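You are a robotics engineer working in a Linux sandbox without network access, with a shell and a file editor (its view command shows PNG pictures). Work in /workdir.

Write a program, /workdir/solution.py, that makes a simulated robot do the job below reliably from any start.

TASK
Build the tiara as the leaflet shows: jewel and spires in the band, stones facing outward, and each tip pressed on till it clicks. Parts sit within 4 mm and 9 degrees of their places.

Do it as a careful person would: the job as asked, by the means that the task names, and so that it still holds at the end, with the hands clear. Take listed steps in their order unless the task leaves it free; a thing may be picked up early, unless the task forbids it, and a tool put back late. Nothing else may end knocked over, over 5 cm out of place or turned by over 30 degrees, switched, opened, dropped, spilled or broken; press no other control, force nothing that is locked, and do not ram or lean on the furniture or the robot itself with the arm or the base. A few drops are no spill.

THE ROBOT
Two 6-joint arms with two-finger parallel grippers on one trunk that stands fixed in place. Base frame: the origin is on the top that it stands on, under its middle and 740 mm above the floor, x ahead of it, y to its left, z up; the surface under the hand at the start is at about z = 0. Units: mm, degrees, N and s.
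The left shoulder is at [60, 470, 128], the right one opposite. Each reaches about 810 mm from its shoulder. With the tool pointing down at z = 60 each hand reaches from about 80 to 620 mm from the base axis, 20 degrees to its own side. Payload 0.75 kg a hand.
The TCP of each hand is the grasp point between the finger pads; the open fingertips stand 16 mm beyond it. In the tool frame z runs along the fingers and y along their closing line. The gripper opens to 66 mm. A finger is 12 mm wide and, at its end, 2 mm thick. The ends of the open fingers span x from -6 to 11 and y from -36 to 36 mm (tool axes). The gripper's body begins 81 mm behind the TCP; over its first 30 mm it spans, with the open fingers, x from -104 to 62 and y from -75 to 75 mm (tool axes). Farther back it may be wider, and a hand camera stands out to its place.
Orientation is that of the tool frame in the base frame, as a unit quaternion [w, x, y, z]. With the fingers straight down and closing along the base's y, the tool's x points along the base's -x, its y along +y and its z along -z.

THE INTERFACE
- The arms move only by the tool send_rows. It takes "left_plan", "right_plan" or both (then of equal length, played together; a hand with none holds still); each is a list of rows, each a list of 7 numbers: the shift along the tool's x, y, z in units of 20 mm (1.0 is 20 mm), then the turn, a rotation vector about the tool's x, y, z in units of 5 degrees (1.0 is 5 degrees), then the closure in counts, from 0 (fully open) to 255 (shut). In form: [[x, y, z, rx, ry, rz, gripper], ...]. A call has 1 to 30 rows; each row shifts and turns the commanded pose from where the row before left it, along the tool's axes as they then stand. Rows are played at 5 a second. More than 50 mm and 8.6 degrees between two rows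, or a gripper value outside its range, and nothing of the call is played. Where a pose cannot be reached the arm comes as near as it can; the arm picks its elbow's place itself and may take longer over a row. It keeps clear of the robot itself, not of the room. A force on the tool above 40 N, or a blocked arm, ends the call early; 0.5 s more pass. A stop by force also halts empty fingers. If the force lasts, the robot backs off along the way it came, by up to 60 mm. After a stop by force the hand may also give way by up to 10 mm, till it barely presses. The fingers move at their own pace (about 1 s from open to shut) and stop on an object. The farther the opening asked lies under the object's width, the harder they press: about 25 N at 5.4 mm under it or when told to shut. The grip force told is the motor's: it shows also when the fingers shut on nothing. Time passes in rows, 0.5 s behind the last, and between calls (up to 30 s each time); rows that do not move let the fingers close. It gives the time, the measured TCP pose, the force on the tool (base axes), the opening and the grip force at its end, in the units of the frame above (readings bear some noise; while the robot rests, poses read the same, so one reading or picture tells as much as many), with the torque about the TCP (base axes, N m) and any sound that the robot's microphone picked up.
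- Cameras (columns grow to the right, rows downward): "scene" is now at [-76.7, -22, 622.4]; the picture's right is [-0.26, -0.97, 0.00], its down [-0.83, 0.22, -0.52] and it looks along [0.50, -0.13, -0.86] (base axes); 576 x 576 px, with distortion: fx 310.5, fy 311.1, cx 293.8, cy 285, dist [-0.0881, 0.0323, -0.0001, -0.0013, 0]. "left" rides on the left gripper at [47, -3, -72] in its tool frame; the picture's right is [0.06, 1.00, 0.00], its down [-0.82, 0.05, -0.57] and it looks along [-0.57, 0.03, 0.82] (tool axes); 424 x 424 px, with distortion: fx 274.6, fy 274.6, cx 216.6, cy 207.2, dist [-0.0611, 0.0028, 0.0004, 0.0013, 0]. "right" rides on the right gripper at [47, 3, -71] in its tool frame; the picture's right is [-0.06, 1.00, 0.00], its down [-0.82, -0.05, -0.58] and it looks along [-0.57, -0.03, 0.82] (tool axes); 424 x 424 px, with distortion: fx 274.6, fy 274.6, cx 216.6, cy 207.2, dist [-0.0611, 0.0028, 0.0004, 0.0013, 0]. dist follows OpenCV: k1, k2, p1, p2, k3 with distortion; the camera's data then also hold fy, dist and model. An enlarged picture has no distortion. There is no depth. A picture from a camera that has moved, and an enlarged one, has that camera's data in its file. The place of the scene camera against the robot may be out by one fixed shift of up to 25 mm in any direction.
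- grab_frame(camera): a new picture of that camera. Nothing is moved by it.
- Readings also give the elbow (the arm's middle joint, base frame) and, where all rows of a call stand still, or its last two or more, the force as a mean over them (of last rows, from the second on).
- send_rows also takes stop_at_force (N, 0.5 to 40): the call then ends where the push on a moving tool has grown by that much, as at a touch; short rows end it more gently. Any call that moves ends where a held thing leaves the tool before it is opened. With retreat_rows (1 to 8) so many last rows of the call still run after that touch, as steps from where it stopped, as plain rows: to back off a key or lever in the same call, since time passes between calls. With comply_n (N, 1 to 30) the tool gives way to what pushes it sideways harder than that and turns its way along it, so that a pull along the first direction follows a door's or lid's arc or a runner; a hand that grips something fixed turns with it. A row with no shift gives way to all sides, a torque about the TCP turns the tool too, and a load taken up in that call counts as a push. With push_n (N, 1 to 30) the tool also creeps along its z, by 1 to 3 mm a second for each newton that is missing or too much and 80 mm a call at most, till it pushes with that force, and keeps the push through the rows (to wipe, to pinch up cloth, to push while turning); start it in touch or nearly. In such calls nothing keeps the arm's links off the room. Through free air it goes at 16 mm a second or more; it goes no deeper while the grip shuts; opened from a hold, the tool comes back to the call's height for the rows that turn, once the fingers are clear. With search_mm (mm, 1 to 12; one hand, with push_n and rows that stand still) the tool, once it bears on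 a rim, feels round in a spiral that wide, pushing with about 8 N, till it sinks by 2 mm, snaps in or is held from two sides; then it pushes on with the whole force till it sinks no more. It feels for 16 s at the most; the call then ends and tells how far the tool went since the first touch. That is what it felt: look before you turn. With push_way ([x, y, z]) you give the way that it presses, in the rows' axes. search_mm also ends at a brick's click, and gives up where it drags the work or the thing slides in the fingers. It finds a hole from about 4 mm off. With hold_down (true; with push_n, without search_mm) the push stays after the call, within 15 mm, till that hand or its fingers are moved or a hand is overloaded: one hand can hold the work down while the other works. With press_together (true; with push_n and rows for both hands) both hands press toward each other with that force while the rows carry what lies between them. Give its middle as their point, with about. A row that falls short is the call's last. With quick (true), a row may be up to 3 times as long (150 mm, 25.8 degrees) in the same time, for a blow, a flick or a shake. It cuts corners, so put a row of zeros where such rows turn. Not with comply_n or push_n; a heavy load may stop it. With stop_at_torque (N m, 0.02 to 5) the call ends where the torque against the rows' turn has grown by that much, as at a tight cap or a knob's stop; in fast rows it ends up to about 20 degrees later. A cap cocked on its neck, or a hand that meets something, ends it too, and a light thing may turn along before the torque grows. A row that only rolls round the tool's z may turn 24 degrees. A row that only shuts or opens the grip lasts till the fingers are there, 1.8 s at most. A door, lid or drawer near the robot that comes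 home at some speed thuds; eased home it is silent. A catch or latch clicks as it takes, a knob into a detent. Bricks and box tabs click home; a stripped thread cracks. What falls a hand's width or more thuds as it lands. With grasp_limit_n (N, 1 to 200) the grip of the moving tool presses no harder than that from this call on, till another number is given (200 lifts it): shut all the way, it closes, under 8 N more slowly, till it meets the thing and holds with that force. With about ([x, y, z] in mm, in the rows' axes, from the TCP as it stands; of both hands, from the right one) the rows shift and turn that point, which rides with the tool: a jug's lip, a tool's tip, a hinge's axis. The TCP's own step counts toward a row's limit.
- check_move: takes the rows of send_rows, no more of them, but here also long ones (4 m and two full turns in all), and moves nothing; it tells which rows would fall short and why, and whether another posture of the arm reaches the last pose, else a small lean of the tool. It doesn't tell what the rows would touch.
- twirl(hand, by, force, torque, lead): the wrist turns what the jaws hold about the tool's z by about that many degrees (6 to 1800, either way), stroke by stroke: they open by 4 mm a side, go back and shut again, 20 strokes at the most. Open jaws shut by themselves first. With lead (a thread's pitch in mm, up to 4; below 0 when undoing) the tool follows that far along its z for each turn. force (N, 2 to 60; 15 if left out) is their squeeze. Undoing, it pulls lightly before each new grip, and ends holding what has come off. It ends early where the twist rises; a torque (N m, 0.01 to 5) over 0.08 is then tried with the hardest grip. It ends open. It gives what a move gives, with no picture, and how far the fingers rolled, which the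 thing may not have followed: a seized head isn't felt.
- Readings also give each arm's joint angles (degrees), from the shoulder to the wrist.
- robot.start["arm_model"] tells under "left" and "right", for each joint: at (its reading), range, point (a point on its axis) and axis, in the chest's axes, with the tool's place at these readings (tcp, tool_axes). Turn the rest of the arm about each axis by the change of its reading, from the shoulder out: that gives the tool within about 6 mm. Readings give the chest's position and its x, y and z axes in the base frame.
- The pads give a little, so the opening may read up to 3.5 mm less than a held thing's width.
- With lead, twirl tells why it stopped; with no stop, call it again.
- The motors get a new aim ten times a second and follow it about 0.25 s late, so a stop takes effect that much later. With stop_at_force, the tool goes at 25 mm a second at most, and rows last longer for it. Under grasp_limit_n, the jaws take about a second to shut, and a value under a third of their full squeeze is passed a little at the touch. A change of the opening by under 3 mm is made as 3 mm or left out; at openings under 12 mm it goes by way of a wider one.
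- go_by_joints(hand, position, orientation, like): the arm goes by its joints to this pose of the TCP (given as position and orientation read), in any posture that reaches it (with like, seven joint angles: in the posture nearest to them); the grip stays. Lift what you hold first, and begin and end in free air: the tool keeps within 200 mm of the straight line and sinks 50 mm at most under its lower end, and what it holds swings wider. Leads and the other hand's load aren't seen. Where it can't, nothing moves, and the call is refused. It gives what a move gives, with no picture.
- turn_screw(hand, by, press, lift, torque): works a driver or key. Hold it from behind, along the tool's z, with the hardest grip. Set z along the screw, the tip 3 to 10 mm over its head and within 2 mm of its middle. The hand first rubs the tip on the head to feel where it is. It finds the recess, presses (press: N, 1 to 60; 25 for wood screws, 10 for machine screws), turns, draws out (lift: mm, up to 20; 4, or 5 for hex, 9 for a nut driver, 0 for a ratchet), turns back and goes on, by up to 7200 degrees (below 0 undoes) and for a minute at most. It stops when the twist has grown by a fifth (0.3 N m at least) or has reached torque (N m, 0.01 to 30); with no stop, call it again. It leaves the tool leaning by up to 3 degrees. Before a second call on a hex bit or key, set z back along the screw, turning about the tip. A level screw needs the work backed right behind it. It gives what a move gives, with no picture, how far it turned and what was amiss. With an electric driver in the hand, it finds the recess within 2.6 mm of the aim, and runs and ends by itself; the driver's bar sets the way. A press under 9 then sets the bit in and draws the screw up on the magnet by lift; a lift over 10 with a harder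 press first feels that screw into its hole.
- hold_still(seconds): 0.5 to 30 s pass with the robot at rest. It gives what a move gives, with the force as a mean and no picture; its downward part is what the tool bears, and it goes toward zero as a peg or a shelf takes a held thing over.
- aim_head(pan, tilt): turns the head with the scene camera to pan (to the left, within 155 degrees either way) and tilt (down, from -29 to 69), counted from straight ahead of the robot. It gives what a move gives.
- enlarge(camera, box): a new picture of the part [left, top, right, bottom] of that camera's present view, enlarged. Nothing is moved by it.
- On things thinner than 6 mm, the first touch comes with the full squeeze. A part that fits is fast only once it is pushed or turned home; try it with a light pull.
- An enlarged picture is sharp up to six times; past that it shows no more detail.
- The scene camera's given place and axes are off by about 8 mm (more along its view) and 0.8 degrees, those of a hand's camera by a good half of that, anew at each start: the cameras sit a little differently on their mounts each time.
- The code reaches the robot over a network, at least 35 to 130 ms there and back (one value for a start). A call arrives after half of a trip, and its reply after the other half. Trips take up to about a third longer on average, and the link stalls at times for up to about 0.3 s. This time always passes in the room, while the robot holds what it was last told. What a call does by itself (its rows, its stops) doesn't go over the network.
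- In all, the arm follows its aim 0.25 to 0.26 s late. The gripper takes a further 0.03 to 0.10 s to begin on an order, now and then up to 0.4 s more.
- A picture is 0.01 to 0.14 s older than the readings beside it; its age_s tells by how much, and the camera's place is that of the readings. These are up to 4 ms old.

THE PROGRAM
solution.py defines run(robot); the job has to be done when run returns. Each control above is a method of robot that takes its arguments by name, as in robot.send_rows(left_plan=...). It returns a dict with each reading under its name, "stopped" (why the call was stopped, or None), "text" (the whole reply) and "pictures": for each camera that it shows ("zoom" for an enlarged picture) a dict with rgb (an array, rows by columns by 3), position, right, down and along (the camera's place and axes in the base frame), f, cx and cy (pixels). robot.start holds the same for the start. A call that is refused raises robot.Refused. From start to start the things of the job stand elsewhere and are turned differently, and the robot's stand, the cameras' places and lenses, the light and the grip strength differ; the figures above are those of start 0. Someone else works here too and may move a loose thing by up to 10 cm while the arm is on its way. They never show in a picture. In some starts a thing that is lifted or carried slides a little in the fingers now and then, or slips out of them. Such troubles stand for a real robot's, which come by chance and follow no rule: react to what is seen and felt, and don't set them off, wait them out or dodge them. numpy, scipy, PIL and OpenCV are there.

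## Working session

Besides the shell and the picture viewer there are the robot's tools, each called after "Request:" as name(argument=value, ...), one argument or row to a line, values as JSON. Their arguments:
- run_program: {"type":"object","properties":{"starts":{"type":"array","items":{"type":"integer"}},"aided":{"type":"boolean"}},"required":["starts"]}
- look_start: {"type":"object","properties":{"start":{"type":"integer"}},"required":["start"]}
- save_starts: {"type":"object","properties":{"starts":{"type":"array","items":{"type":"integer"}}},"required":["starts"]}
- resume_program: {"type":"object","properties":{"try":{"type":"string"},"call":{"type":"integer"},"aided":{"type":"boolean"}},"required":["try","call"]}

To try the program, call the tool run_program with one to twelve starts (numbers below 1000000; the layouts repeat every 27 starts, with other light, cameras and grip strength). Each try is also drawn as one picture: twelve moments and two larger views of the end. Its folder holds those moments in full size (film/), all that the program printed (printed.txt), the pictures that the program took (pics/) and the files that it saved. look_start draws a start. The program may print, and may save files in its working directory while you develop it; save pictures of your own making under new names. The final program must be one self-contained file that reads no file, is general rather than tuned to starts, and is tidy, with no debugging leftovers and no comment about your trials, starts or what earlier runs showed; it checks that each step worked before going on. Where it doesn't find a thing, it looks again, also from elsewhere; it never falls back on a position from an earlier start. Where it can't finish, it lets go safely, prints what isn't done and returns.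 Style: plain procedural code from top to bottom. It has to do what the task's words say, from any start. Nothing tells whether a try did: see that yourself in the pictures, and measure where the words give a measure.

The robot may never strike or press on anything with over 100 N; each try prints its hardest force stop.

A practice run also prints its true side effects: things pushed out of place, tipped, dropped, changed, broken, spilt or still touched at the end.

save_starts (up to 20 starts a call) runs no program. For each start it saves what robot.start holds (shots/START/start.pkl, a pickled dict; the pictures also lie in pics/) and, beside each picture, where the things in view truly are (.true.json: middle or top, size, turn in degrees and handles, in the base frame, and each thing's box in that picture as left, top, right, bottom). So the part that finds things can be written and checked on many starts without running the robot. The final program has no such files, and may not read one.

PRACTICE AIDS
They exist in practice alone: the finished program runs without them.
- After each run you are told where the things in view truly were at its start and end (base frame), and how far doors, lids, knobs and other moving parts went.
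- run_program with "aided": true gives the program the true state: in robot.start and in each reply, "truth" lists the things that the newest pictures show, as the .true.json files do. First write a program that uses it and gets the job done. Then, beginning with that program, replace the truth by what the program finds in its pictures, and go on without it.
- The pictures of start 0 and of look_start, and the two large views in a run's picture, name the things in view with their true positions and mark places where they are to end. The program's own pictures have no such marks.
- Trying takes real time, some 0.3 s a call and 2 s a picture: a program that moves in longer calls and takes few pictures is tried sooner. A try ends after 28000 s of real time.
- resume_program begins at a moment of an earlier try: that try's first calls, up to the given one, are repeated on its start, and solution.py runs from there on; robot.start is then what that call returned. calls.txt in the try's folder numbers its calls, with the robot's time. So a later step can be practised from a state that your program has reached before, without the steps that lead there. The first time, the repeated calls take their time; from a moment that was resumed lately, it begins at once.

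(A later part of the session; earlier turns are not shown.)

View /workdir/runs/032_start102/film.png

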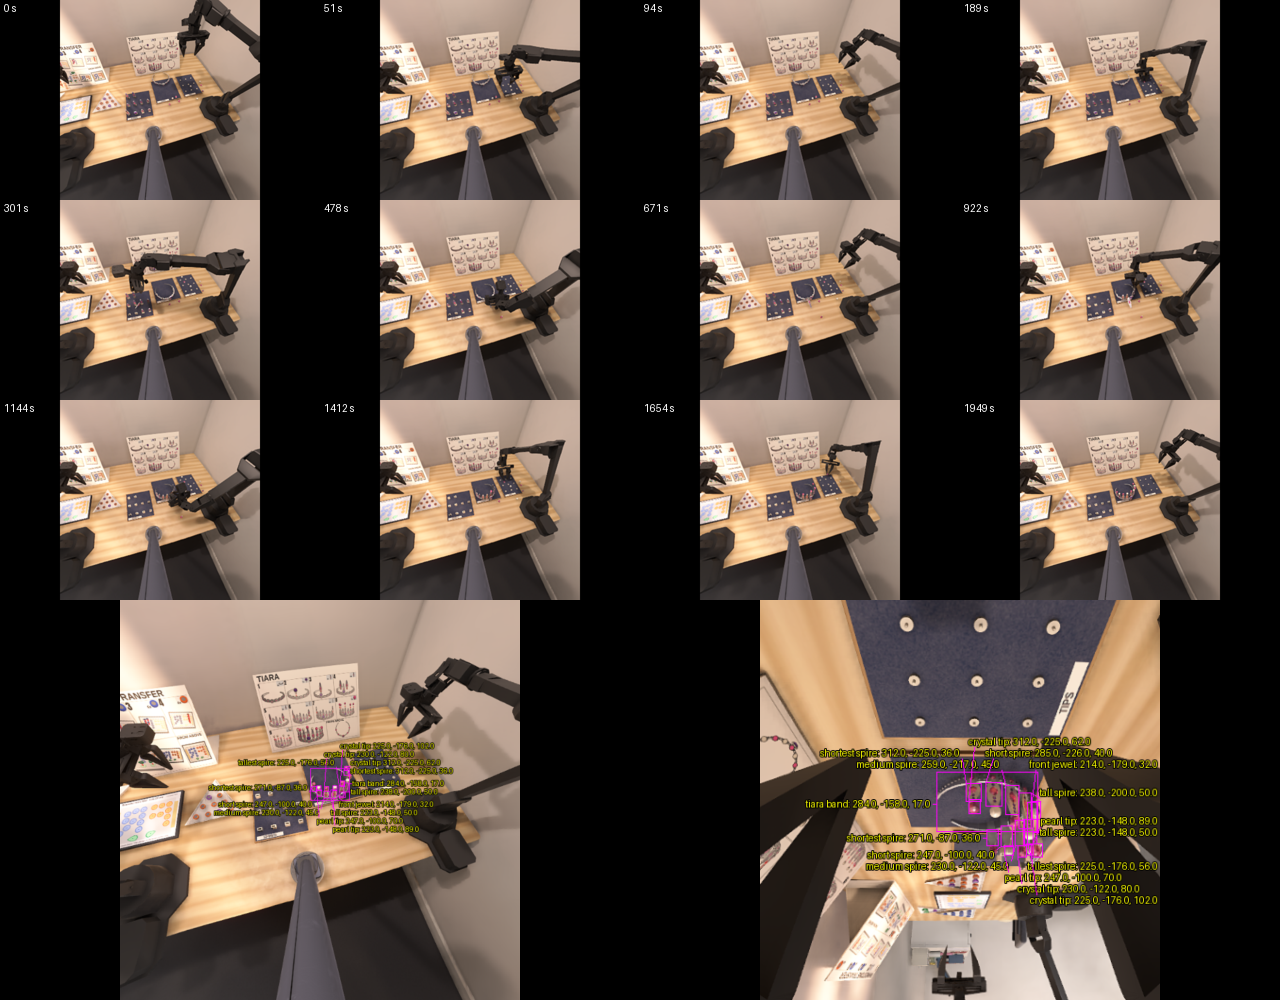

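```bash
cd /workdir; sed -n 114,176p runs/032_start102/notes.txt | cut -c1-190; cat tools/fits.py | head -40
```

```text
[300 v70] PLAN tallest spire right ease 2.3 opening 16 lean [44, 51] [197.67  85.12  23.19] [ 222.34 -173.24   12.56]
[307 v73] fit 89 tallest spire views [70, 71, 72] n [441, 505, 348] score 0.68 moved [ 0.44 -0.11 -0.17 -0.39  0.36  0.09] slack 0.29
[307 v73] fit 90 tallest spire views [70, 71, 72] n [441, 505, 348] score 0.68 moved [ 0.01 -0.01 -0.01 -0.    0.    0.  ] slack 0.30
[307 v73] stones 4.3
[311 v73] home_in 2 [-0.63 -0.19 -0.05]
[312 v73] at grasp err [ 0.08 -0.26 -0.11  0.09 -0.11 -0.14] F [ 2.1 -0.4  3.4] w 15.5 0.1 q [54. 43. 76. 49. 65. 71.]
[313 v73] shut err [-0.11 -0.6  -0.22 -0.02  0.05 -0.11] F [-0.4 -0.5  3.3] w 2.9 29.6 q [54. 43. 76. 49. 65. 72.]
[320 v75] fit 91 band views [73, 74] n [477, 19] score 0.56 moved [ 0.24 -0.12 -0.03 -0.01 -0.01  0.02] slack 0.11
[320 v75] fit 92 tallest spire views [73, 74] n [379, 0] score 0.59 moved [ 0.51 -4.7   0.33 -2.74  0.16  0.05] slack 0.00
[320 v75] fit 93 tallest spire views [73, 74] n [381, 0] score 0.61 moved [-0.21 -8.86 -0.9  -5.92  0.73  0.3 ] slack 0.00
[320 v75] fit 94 tallest spire views [73, 74] n [384, 0] score 0.61 moved [-0.34 -9.62  2.8  -6.25  0.79  0.35] slack 0.00
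[320 v75] fit 95 tallest spire views [73, 74] n [388, 0] score 0.56 moved [ 0.43 -5.44  6.4  -2.65  0.14  0.12] slack 0.00
[320 v75] line up 0 [-0.16 -8.95 20.72] tilt 6.0
[323 v77] fit 96 band views [75, 76] n [477, 21] score 0.57 moved [ 0.03 -0.02 -0.   -0.   -0.   -0.  ] slack 0.08
[323 v77] fit 97 tallest spire views [75, 76] n [383, 0] score 0.60 moved [-0.21 -0.17  0.13 -0.21  0.09 -0.09] slack 0.00
[323 v77] fit 98 tallest spire views [75, 76] n [381, 0] score 0.60 moved [-0.51 -1.83  0.1  -1.47  0.29 -0.05] slack 0.00
[323 v77] fit 99 tallest spire views [75, 76] n [386, 0] score 0.61 moved [-0.93 -4.27  3.07 -2.93  0.53  0.11] slack 0.00
[323 v77] line up 1 [-0.17  0.95 21.94] tilt 0.2
[328 v77] home_in 4 [ 0.13  0.44 -0.08]
[330 v79] fit 100 band views [77, 78] n [471, 10] score 0.57 moved [ 0.03 -0.   -0.   -0.   -0.    0.01] slack 0.05
[330 v79] fit 101 tallest spire views [77, 78] n [386, 0] score 0.60 moved [ 0.03 -0.33  0.1  -0.13  0.05 -0.04] slack 0.00
[330 v79] fit 102 tallest spire views [77, 78] n [384, 0] score 0.61 moved [-0.4  -2.54  0.5  -1.7   0.35  0.08] slack 0.00
[330 v79] fit 103 tallest spire views [77, 78] n [389, 0] score 0.60 moved [-0.84 -5.07  3.37 -3.29  0.62  0.23] slack 0.00
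[330 v79] line up 2 [-0.14 -0.75 16.79] tilt 0.2
[331 v79] entered err [ 0.43 -0.5  10.39 -0.2  -0.16 -0.21] F [-0.3  1.8  8.2] w 2.9 30.6 q [ 75.  26.  88. -24. 104. 153.]
[332 v79] down 0 err [ 0.1  -0.47 10.37 -0.11 -0.94 -0.03] F [ 0.2  4.9 20.1] w 2.9 30.0 q [ 76.  26.  89. -24. 104. 153.]
[333 v79] down 5 err [ 0.55 -0.75 10.28 -0.02 -0.93  0.09] F [-2.7 -1.2 20.6] w 2.9 30.0 q [ 76.  26.  89. -24. 104. 153.]
[334 v79] down 10 err [ 0.63 -0.75 10.28 -0.01 -0.94  0.09] F [-1.1  2.9 24.5] w 2.9 29.6 q [ 76.  26.  89. -24. 104. 153.]
[338 v81] fit 104 band views [79, 80] n [476, 24] score 0.57 moved [ 0.08  0.01 -0.02 -0.01 -0.01 -0.01] slack 0.08
[338 v81] fit 105 tallest spire views [79, 80] n [380, 0] score 0.60 moved [-0.7  -0.62  0.09 -0.76  0.33  0.05] slack 0.00
[338 v81] fit 106 tallest spire views [79, 80] n [383, 0] score 0.60 moved [-1.04 -2.59 -0.35 -2.17  0.55  0.17] slack 0.00
[338 v81] fit 107 tallest spire views [79, 80] n [384, 0] score 0.60 moved [-1.25 -3.8   3.26 -2.71  0.64  0.26] slack 0.00
[338 v81] fit 108 tallest spire views [79, 80] n [389, 0] score 0.60 moved [-1.62 -5.95  7.44 -3.77  0.82  0.39] slack 0.00
[338 v81] line up 0 [ 1.45 -1.63 21.95] tilt 0.9
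[340 v81] home_in 1 [-0.08  0.05  0.1 ]
[342 v83] fit 109 band views [81, 82] n [471, 15] score 0.58 moved [ 0.02  0.   -0.   -0.   -0.    0.01] slack 0.06
[342 v83] fit 110 tallest spire views [81, 82] n [384, 0] score 0.60 moved [ 0.22 -0.56  0.08 -0.26 -0.08 -0.01] slack 0.00
[342 v83] fit 111 tallest spire views [81, 82] n [383, 0] score 0.60 moved [-0.08 -2.13  0.28 -1.32  0.14  0.05] slack 0.00
[342 v83] fit 112 tallest spire views [81, 82] n [389, 0] score 0.59 moved [ 0.63  1.45  2.9   1.86 -0.47  0.03] slack 0.00
[342 v83] line up 1 [ 0.28 -0.6  16.59] tilt 0.3
[343 v83] entered err [ 0.43 -0.32 10.34 -0.23 -0.49 -0.05] F [ 1.1  3.8 10.7] w 2.9 30.3 q [ 76.  26.  89. -24. 103. 153.]
[344 v83] down 0 err [ 0.74 -1.2  10.03 -0.28 -0.69  0.05] F [-1.6  2.3 21.7] w 2.9 30.6 q [ 76.  26.  89. -24. 103. 153.]
[345 v83] down 5 err [ 0.87 -1.22  9.97 -0.26 -0.88 -0.03] F [-1.2  2.1 23.1] w 2.9 30.0 q [ 76.  26.  89. -24. 103. 154.]
[346 v83] down 10 err [ 0.95 -1.3   9.97 -0.25 -0.96 -0.11] F [-1.4  2.8 23.8] w 2.9 30.1 q [ 76.  26.  89. -24. 103. 154.]
[350 v85] fit 113 band views [83, 84] n [481, 19] score 0.55 moved [-2.9  -0.65 -0.    0.   -0.01  0.72] slack 0.08
[350 v85] fit 114 tallest spire views [83, 84] n [376, 0] score 0.60 moved [-0.48 -1.5   0.8  -0.84  0.45  0.43] slack 0.00
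[350 v85] fit 115 tallest spire views [83, 84] n [375, 0] score 0.60 moved [-0.6  -2.16  0.77 -0.81  0.45  0.51] slack 0.00
[350 v85] fit 116 tallest spire views [83, 84] n [392, 0] score 0.51 moved [ 0.86  5.85  2.12  4.77 -0.61  0.2 ] slack 0.00
[350 v85] fit 117 tallest spire views [83, 84] n [410, 0] score 0.37 moved [ 1.46  1.88  2.1   1.27 -1.52  1.45] slack 0.00
[350 v85] line up 0 [ 2.59 -0.24 22.68] tilt 0.8
[352 v85] home_in 1 [0.08 0.01 0.51]
[354 v87] fit 118 band views [85, 86] n [473, 9] score 0.55 moved [-0.16 -0.1  -0.    0.   -0.   -0.02] slack 0.05
[354 v87] fit 119 tallest spire views [85, 86] n [380, 0] score 0.62 moved [-0.46  0.39  0.03  0.1   0.22 -0.03] slack 0.01
[354 v87] fit 120 tallest spire views [85, 86] n [380, 0] score 0.63 moved [-0.53 -0.05 -0.04 -0.18  0.22 -0.01] slack 0.00
[354 v87] fit 121 tallest spire views [85, 86] n [385, 0] score 0.62 moved [-0.46  0.21  2.62  0.44  0.07  0.07] slack 0.00
[354 v87] line up 1 [-0.38  0.46 16.12] tilt 0.4
[355 v87] entered err [ 0.33  0.27  6.82  0.32 -0.12  0.06] F [0.7 0.1 4.3] w 2.9 29.9 q [ 76.  25.  91. -24. 101. 154.]
[356 v87] down 0 err [-0.18  0.57 -0.76 -0.16 -0.19  0.26] F [1.2 4.  6.1] w 2.9 30.1 q [ 76.  26.  91. -24. 100. 154.]
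[361 v90] fit 122 tallest spire views [87, 88, 89] n [417, 327, 0] score 0.06 moved [-0.85 -0.1   0.3  -0.8  -2.   -0.49] slack 0.06
[361 v90] SITS False [ 0.  0.  0. -0.  0. -0.]
[361 v90] TROUBLE the tallest spire does not sit in its socket
[370 v94] cal right 657 734 rms 0.12 surprise 0.6 True
[371 v95] cal None 611 687 rms 0.07 surprise 0.3 True
# usage: fits.py RUN fit ids... [-vID view ids] -> v/s.png
exec(open('/workdir/tools/env.py').read())
ims=[]; size=400
for a in sys.argv[1:]:
    if a.startswith('runs'): cell,V,M=load(a)
    elif a[0]=='s': size=int(a[1:])
    elif a[0]=='v': im=pic(V[int(a[1:])]).rgb[:,:,::-1].astype(np.uint8).copy(); cv2.putText(im,a,(3,16),0,.6,(0,255,255),1); ims.append(im)
    else: ims+=draw(V,*[cell.fits[int(b)] for b in a.split('+')],k=1)
ims=[cv2.resize(i,(size,size),interpolation=cv2.INTER_AREA) for i in ims]; c=min(len(ims),1600//size)
ims+=[0*ims[0]]*(-len(ims)%c)
cv2.imwrite('/workdir/v/s.png',np.vstack([np.hstack(ims[i:i+c]) for i in range(0,len(ims),c)]))
```

```bash
cd /workdir; export OMP_NUM_THREADS=1; python tools/fits.py runs/032_start102 s400 v73 v74 v85 v86 120 v87 v88 v90 v91 >/dev/null
```

```text
(no output)
```

View /workdir/v/s.png

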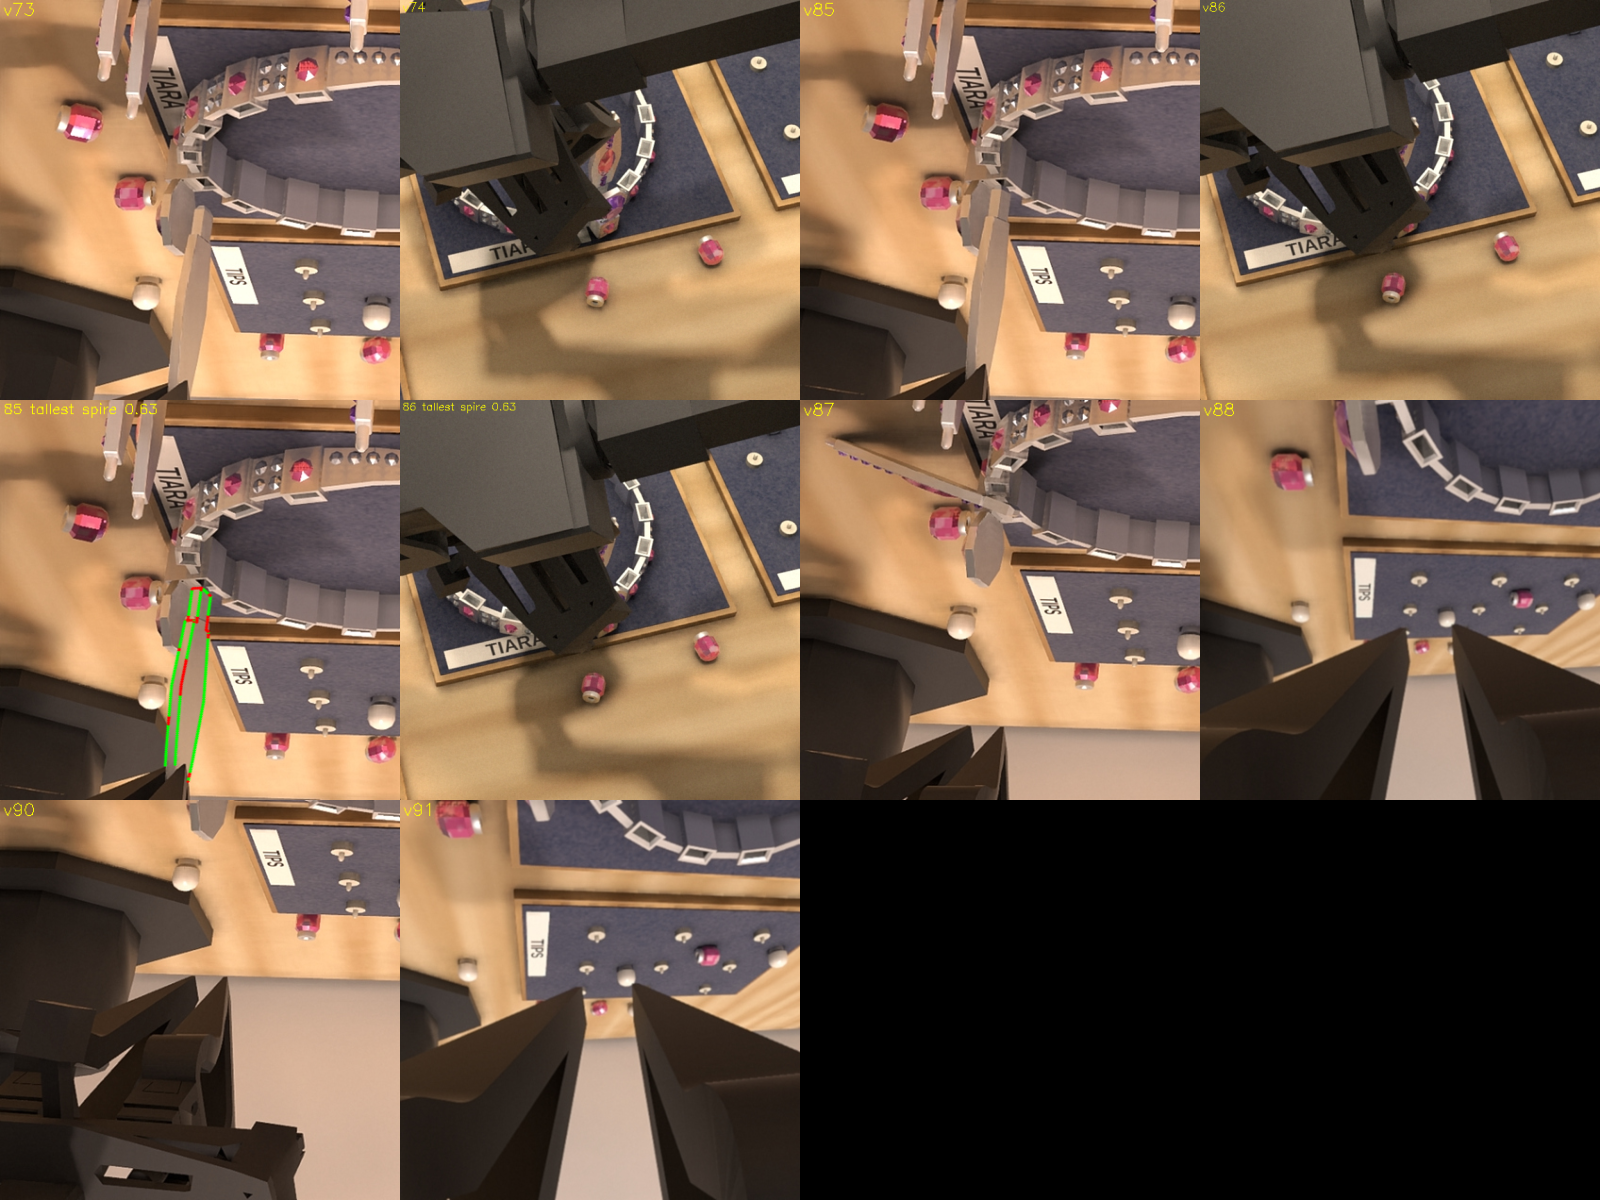

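```bash
cd /workdir; cat src/20_cam.py src/40_fit.py src/60_move.py
```

```text
# ---------------------------------------------------------------- cameras

def project(view, points):
    p = carry(inverse(view.pose), points)
    return p[..., :2] / np.maximum(p[..., 2:], 1) * view.f + view.centre


def rays(view, pixels):
    flat = (np.asarray(pixels, float) - view.centre) / view.f
    return unit(np.concatenate([flat, np.ones_like(flat[..., :1])], -1) @ view.pose[:3, :3].T)


def on_level(view, pixels, z):
    """Where the lines of sight through these pixels meet the level plane at height z."""
    ray, eye = rays(view, pixels), view.pose[:3, 3]
    return eye + ray * (z - eye[2]) / np.minimum(ray[..., 2:], -1e-3)


def sample(image, pixels):
    flat = np.asarray(pixels, np.float32).reshape(-1, 2)
    width = min(len(flat), 1024) or 1
    grid = np.vstack([flat, np.zeros((-len(flat) % width + width, 2), np.float32)]).reshape(-1, width, 2)
    values = cv2.remap(image, grid, None, cv2.INTER_LINEAR, borderMode=cv2.BORDER_REPLICATE)
    return values.reshape(-1, *image.shape[2:])[:len(flat)].reshape(np.shape(pixels)[:-1] + image.shape[2:])


def in_picture(view, pixels, margin=4):
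    return ((pixels > margin) & (pixels < len(view.rgb) - 1 - margin)).all(-1)


def camera_pose(cell, arm, q=None):
    """Where the arm's camera truly is; with no arm, the scene camera."""
    return cell.scene_pose if arm is None else tool_of(arm, q) @ arm.mount


def look(cell, arm, point=None, span=0.0):
    """A picture without distortion: the whole view, or enlarged to span mm around a point.

    Its screens are the things that may hide a part of it, besides the parts of the kit.
    """
    name = arm.name if arm else 'scene'
    lens = cell.robot.start['pictures'][name]
    size = len(lens['rgb'])
    box = [0, 0, size, size]
    if point is not None:
        p = carry(inverse(camera_pose(cell, arm)), point)
        flat = p[:2] / max(p[2], 1)
        radius = min(flat @ flat, 1.5)
        middle = flat * (1 + lens['dist'][0] * radius + lens['dist'][1] * radius ** 2) * lens['f']
        half = np.clip(span / 2 * lens['f'] / max(p[2], 1), size / 12, size / 2)
        middle = np.clip(middle + [lens['cx'], lens['cy']], half, size - half)
        box = [int(round(edge)) for edge in (*(middle - half), *(middle + half))]
    picture = cell.robot.enlarge(camera=name, box=box)['pictures']['zoom']
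    view = Record(arm=arm, rgb=np.asarray(picture['rgb'], np.float32), f=picture['f'], q=None, gradients=None,
                  centre=np.array([picture['cx'], picture['cy']]), wood=wood_hue(np.asarray(lens['rgb']) + 6.0))
    if arm:
        view.q = joints_for(Record(bent_links=arm.links), picture_pose(picture) @ inverse(arm.given_mount), arm.q)
        view.q = arm.q if view.q is None else view.q
    view.pose = camera_pose(cell, arm, view.q)
    view.screens = [limb for each in cell.arms for limb in limbs(each) if each is not arm or limb.name == 'finger']
    view.screens += cell.backdrop
    log_view(cell, view)  #DBG
    return view


def wood_hue(rgb):
    """The blueness of the table's wood, the least blue of the bright things in a wide picture, and its brightness."""
    blue, light = np.log(rgb[..., 2] / rgb[..., 0]), rgb.mean(2)
    bright = light >= min(80, np.percentile(light, 90))
    wood = np.percentile(blue[bright], 10)
    return wood, np.median(light[bright & (blue <= wood + 0.1)])


def hue_maps(view):
    """How much bluer than the table's wood each pixel is, and how bright against that wood."""
    rgb = cv2.GaussianBlur(view.rgb, (0, 0), 1.0) + 6
    blue, light = wood_hue(rgb)
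    return np.log(rgb[..., 2] / rgb[..., 0]) - blue, rgb.mean(2) / light


def colours(view):
    """For each pixel, from 0 to 1: whether it is pink, and whether it is white or silver."""
    red, green, blue = np.log(cv2.GaussianBlur(view.rgb, (0, 0), 1.0) + 6).transpose(2, 0, 1)
    pink = np.clip(np.minimum(red - green - 0.3, red + blue - 2 * green - 0.1) / 0.2, 0, 1)
    overexposed = red > np.log(255)
    bluer = blue - np.where(overexposed, np.maximum(red, green + 0.2), red) - view.wood[0]
    lighter = green - np.log(view.wood[1])
    pale = np.clip(np.min([bluer - 0.08, 0.75 - bluer, lighter - bluer + 1.2], axis=0) / 0.12, 0, 1)
    return np.dstack([pink, pale * (1 - pink)])


# ---------------------------------------------------------------- finding a known shape by its edges

def hidden(points, eye, things, margin):
    """Which points the things, grown by the margin, hide from the eye."""
    result = np.zeros(len(points), bool)
    if not len(points):
        return result
    middle = points.mean(0)
    axis, radius = unit(middle - eye), np.linalg.norm(points - middle, axis=1).max()
    for thing in things:
        offset = carry(thing.pose, thing.shape.middle) - eye
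        if np.linalg.norm(offset - axis * (offset @ axis)) > radius + np.linalg.norm(thing.shape.half):
            continue
        back = inverse(thing.pose)
        local, source = carry(back, points), carry(back, eye)
        sight = unit(local - source)
        for solid in thing.shape.solids:
            near = np.flatnonzero(np.linalg.norm(np.cross(sight, solid.middle - source), axis=1) < solid.radius + 2)
            if len(near):
                at_point = local[near] @ solid.planes[:, :3].T + solid.planes[:, 3] - margin
                slope = solid.planes[:, :3] @ source + solid.planes[:, 3] - margin - at_point + 1e-9
                crossing = -at_point / slope
                enter = np.where(slope < 0, crossing, 0).max(1)
                result[near] |= np.maximum(enter, 0) < np.where(slope > 0, crossing, 1).min(1).clip(None, 1)
    return result


def visible_edges(view, thing, others):
    """Indices of the thing's edge points that should show in this view."""
    form, eye = thing.shape, view.pose[:3, 3]
    facing = (form.faces * unit(carry(inverse(thing.pose), eye) - form.points)[:, None]).sum(2)
    index = np.flatnonzero((facing.max(1) > 0) & ((facing.min(1) < 0) | form.crease))
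    index = index[in_picture(view, project(view, carry(thing.pose, form.points[index])))]
    index = index[::len(index) // 700 + 1]
    points = carry(thing.pose, form.points[index])
    return index[~hidden(points, eye, [thing], -0.03) & ~hidden(points, eye, others + view.screens, 0.3)]


def edge_peaks(view, pixels, normals, reach):
    """The strength (0 to 1) and the exact offset of edges along each pixel's normal, at every whole offset."""
    if view.gradients is None:
        soft = cv2.GaussianBlur(np.sqrt(view.rgb + 10) * 22, (0, 0), 0.9)
        gx, gy = cv2.Sobel(soft, -1, 1, 0) / 8, cv2.Sobel(soft, -1, 0, 1) / 8
        view.gradients = np.dstack([(gx * gx).mean(2), (gx * gy).mean(2), (gy * gy).mean(2)])
    steps = np.arange(-reach - 1, reach + 2)
    xx, xy, yy = sample(view.gradients, pixels[:, None] + steps[:, None] * normals[:, None]).transpose(2, 0, 1)
    nx, ny = normals.T[..., None]
    across = np.maximum(xx * nx * nx + 2 * xy * nx * ny + yy * ny * ny, 0)
    clarity = np.clip((across - 4 * (xx + yy - across)) / (across + 12), 0, 1)[:, 1:-1]
    before, here, after = (np.sqrt(across[:, k:len(steps) - 2 + k]) for k in range(3))
    offsets = steps[1:-1] + np.clip((after - before) / (4 * here - 2 * before - 2 * after + 1e-6), -0.5, 0.5)
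    return clarity * (here > before) * (here >= after), offsets


def edge_table(views, thing, indices, spread, slack, reach=None):
    """Edges near the thing's outline in all views, and how the outline moves with each unknown."""
    rates, places = [], []
    for k, (view, index) in enumerate(zip(views, indices)):
        points = carry(thing.pose, thing.shape.points[index])
        pixels = project(view, points)
        ahead = project(view, points + 0.1 * thing.shape.tangents[index] @ thing.pose[:3, :3].T)
        normals = unit(ahead - pixels) @ [[0, 1], [-1, 0]]
        rate = np.zeros((len(index), spread.shape[1] + 2 * len(views)))
        rate[:, :spread.shape[1]] = pixel_rates(view, points, normals, thing.pose[:3, 3]) @ spread
        scale = view.f / np.linalg.norm(thing.pose[:3, 3] - view.pose[:3, 3])
        rate[:, spread.shape[1] + 2 * k:][:, :2] = normals * scale * slack
        rates.append(rate)
        places.append((view, pixels, normals))
    rates = np.vstack(rates)
    reach = reach or int(min(3 * np.linalg.norm(rates, axis=1).max() + 4, 90))
    strengths, offsets = zip(*[edge_peaks(*place, reach) for place in places])
    return rates, np.vstack(strengths), np.vstack(offsets)


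def settle(rates, strengths, offsets, guess, base, widths):
    """Pulls the outline onto the nearest edges. The unknowns count from base, in units of their spread."""
    rows = np.arange(len(rates))
    for width in widths:
        misses = offsets - (rates @ guess)[:, None]
        fitness = strengths * np.exp(-0.5 * (misses / width) ** 2)
        best = fitness.argmax(1)
        weights = fitness[rows, best] / (2 * width ** 2 + 1)
        total = rates.T @ (rates * weights[:, None]) + np.eye(len(guess))
        guess = guess + np.linalg.solve(total, rates.T @ (weights * misses[rows, best]) - guess - base)
    return guess, fitness.max(1)


def freedom(axes, shifts, turns, pivot=(0, 0, 0)):
    """The ways in which a pose may be off: shifts along and turns about the axes, round a pivot offset from it."""
    axes = axes[:3, :3]
    return np.block([[axes * shifts, np.cross(pivot, axes.T).T * RAD * turns], [0 * axes, axes * turns]])


def fit(views, thing, others, spread, slack=0.15):
    """Moves the thing to where its edges show in the views. Gives the share of them that is borne out."""
    others, thing.support = [each for each in others if each is not thing], 0.0
    indices = [visible_edges(view, thing, others) for view in views]
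    if sum(map(len, indices)) < 12:
        return 0.0
    rates, strengths, offsets = edge_table(views, thing, indices, spread, slack)
    reach, size = strengths.shape[1] // 2, rates.shape[1]
    width = max(reach / 14, 1.2)
    few = np.arange(0, len(rates), len(rates) // 200 + 1)
    blurred = np.minimum(gaussian_filter1d(strengths[few], width, axis=1) * width * 2.5, 1)
    blurred[:, [0, -1]] = 0
    guesses = np.random.default_rng(0).normal(size=(3000, size)) * np.linspace(0, 1.3, 3000)[:, None] ** 0.25
    columns = np.clip(np.rint(guesses @ rates[few].T).astype(int) + reach, 0, 2 * reach)
    scores = blurred[np.arange(len(few)), columns].mean(1)
    trials = [settle(rates, strengths, offsets, guesses[k], 0, np.geomspace(2 * width, 1.2, 6))
              for k in [0, *np.argsort(-scores)[:7]]]
    step = max(trials, key=lambda trial: trial[1].mean() - 0.002 * trial[0] @ trial[0])[0]
    start, unknowns, count = thing.pose, np.zeros(size), spread.shape[1]
    for widths in ((2.5, 1.8, 1.3), (1.5, 1.1, 1.0)):
        unknowns[:count] += step[:count]
        thing.pose = nudged(start, spread @ unknowns[:count])
        indices = [visible_edges(view, thing, others) for view in views]
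        if sum(map(len, indices)) < 12:
            return 0.0
        table = edge_table(views, thing, indices, spread, slack, int(6 + 40 * slack))
        step, fitness = settle(*table, step * (np.arange(size) >= count), unknowns, widths)
    thing.pose = nudged(start, spread @ (unknowns + step)[:count])
    for view, slip in zip(views, step[count:].reshape(-1, 2) * slack):
        view.slip = slip
    thing.support = (fitness - 0.25).sum()
    log_fit(views, thing, indices, fitness, start, step[count:] * slack)  #DBG
    return fitness.mean()


# ---------------------------------------------------------------- moving

RAISES = [(0, 0), (-7, -9), (-16, 0), (0, -20), (-24, -24)]
ROOM = 14.0
JOINT_LEVERS = np.array([9, 9, 7, 4, 4, 2])


def moving_things(cell, arm, q, opening=None):
    things = limbs(arm, q, opening)
    if arm.load:
        change = things[4].pose @ arm.hold @ inverse(arm.load.pose)
        things += [thing(part.name, change @ part.pose) for part in with_guests(cell, arm.load)]
    return things


def feasible(cell, arm, target, cloud, opening=None, margin=10.0):
    """Joint readings for this pose of the tool, if it is in easy reach and clear by the margin."""
    q = nominal_joints(arm, target)
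    if q is None or joint_room(q) < 0:
        return None
    q = joints_for(arm, target, q)
    if q is None or clearance(cell, moving_things(cell, arm, q, opening), cloud, margin) < margin:
        return None
    return q


def way_is_free(cell, arm, start, end, cloud, margin):
    """Whether the straight way in joint space keeps clear by the margin."""
    shares = np.linspace(0, 1, int(np.abs(end - start) @ JOINT_LEVERS / 22) + 3)[1:-1]
    return all(clearance(cell, moving_things(cell, arm, start + share * (end - start)), cloud, margin) >= margin
               for share in sorted(shares, key=lambda share: share * len(shares) * 0.618 % 1))


def way_up(cell, arm, q, cloud):
    """Joint readings straight up from q till the arm is well clear, and the room that it has there."""
    path, room = [], []
    while q is not None and len(path) < 8 and max(room, default=0) < ROOM:
        path.append(q)
        room.append(clearance(cell, moving_things(cell, arm, q), cloud, ROOM))
        q = joints_for(arm, raised(tool_of(arm, q), 15), q)
        q = q if q is not None and joint_room(q) > -8 else None
    return path[:np.argmax(room) + 1], max(room)


def route(cell, arm, start, goal, cloud, margin):
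    """Joint readings that lead from start to goal, raising the arm on the way as far as need be."""
    if way_is_free(cell, arm, start, goal, cloud, margin):
        return [goal]
    lifted = [joints_for(arm, raised(tool_of(arm, q), rise), q) for q in (start, goal) for rise in (0, 35, 75, 125)]
    vias = [q + [0, shoulder, elbow, 0, 0, 0] for q in lifted if q is not None for shoulder, elbow in RAISES]
    nodes = [start, goal] + [q for q in vias if joint_room(q) > -8
                             and clearance(cell, moving_things(cell, arm, q), cloud, ROOM) >= ROOM]
    lengths = np.abs(np.array(nodes)[:, None] - nodes) @ JOINT_LEVERS + 40
    checked = set()
    while True:
        following = dijkstra(lengths, indices=1, return_predecessors=True)[1]
        if following[0] < 0:
            raise Trouble('no free way for the %s arm' % arm.name)
        path = [0]
        while path[-1] != 1:
            i, j = path[-1], following[path[-1]]
            if (i, j) not in checked and not way_is_free(cell, arm, nodes[i], nodes[j], cloud, margin):
                lengths[i, j] = lengths[j, i] = 0
                break
            checked.add((i, j))
            path.append(j)
        else:
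            return [nodes[i] for i in path[1:]]


def travel(cell, arm, target, opening=None):
    """Takes the tool straight up till it is clear, over by a free way, and straight down to the target."""
    goal = joints_for(arm, target)
    if goal is None:
        raise Trouble('the %s arm is at the end of its reach' % arm.name)
    align_aim(cell, arm)
    cloud = obstacles(cell, arm)
    up, room_here = way_up(cell, arm, arm.q, cloud)
    if opening is not None and abs(opening - arm.opening) > 3:
        if len(up) > 1:
            follow(cell, arm, up[1:], 8)
        set_grip(cell, arm, opening)
        up, room_here = way_up(cell, arm, arm.q, cloud)
    down, room_there = way_up(cell, arm, goal, cloud)
    over = route(cell, arm, up[-1], down[-1], cloud, min(room_here, room_there) - 3)
    follow(cell, arm, up[1:] + over + down[-2::-1], [8] * len(up[1:]) + [32] * len(over) + [8] * len(down[1:]))


def glide(cell, arm, target, stride=5.0, free=True, push=0.0):
    """Takes the tool along a straight line to the target."""
    path, here, q = [], tool_of(arm), arm.q
    gap = gap_between(here, target)
    for share in np.linspace(0, 1, int(np.abs(gap).max() / 15) + 2)[1:]:
        q = joints_for(arm, nudged(here, gap * share), q)
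        if q is None:
            raise Trouble('the %s arm is at the end of its reach' % arm.name)
        path.append(q)
    follow(cell, arm, path, stride, free=free, push=push)


def home_in(cell, arm, target, point, tolerance, tries=6):
    """Corrects the tool's pose till this point of it is within the tolerance. Gives the error that is left."""
    for attempt in range(tries + 1):
        miss = carry(target, point) - carry(tool_of(arm), point)
        if np.linalg.norm(miss) < tolerance * (1 + attempt / 8) or attempt == tries:
            note('home_in', attempt, miss)  #DBG
            return miss
        glide(cell, arm, target)


def set_grip(cell, arm, opening):
    play(cell, arm, [arm.aim], opening)


def facing(arm, point, azimuth, lean, distance, above=0.2):
    """The tool's pose from which its camera sees the point at this distance, this far above the picture's middle."""
    tool = tool_pose((0, 0, 0), azimuth, lean)
    return shifted(tool, point - carry(tool @ arm.mount, unit([0, -above, 1]) * distance))


def park(cell, arm):
    """Takes the arm out of the way, to where its camera watches the band."""
    band = cell.mats[BAND_MAT][:3, 3]
    cloud = obstacles(cell, arm)
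    for x, z, lean in ((330, 190, 20), (350, 190, 8), (350, 230, 0), (310, 260, 0)):
        position = np.array([x, 340 if arm is cell.left else -440, z])
        target = tool_pose(position, azimuth_of(position - band), lean)
        q = feasible(cell, arm, target, cloud, FULL_OPENING)
        if q is not None:
            if np.abs(q - arm.q).max() > 2:
                travel(cell, arm, target, FULL_OPENING)
                loosen_mats(cell, (2, 0.2, 0.2))
                calibrate(cell, look(cell, arm, band, 330))
            return
    raise Trouble('no place to park the %s arm' % arm.name)


def look_from_all(cell, point, span):
    """Enlarged pictures of the point from every camera that faces it."""
    views = []
    for arm in (*cell.arms, None):
        p = carry(inverse(camera_pose(cell, arm)), point)
        if np.abs(p[:2]).max() < 0.72 * p[2] or arm is None:
            views.append(look(cell, arm, point, span))
    return views
```

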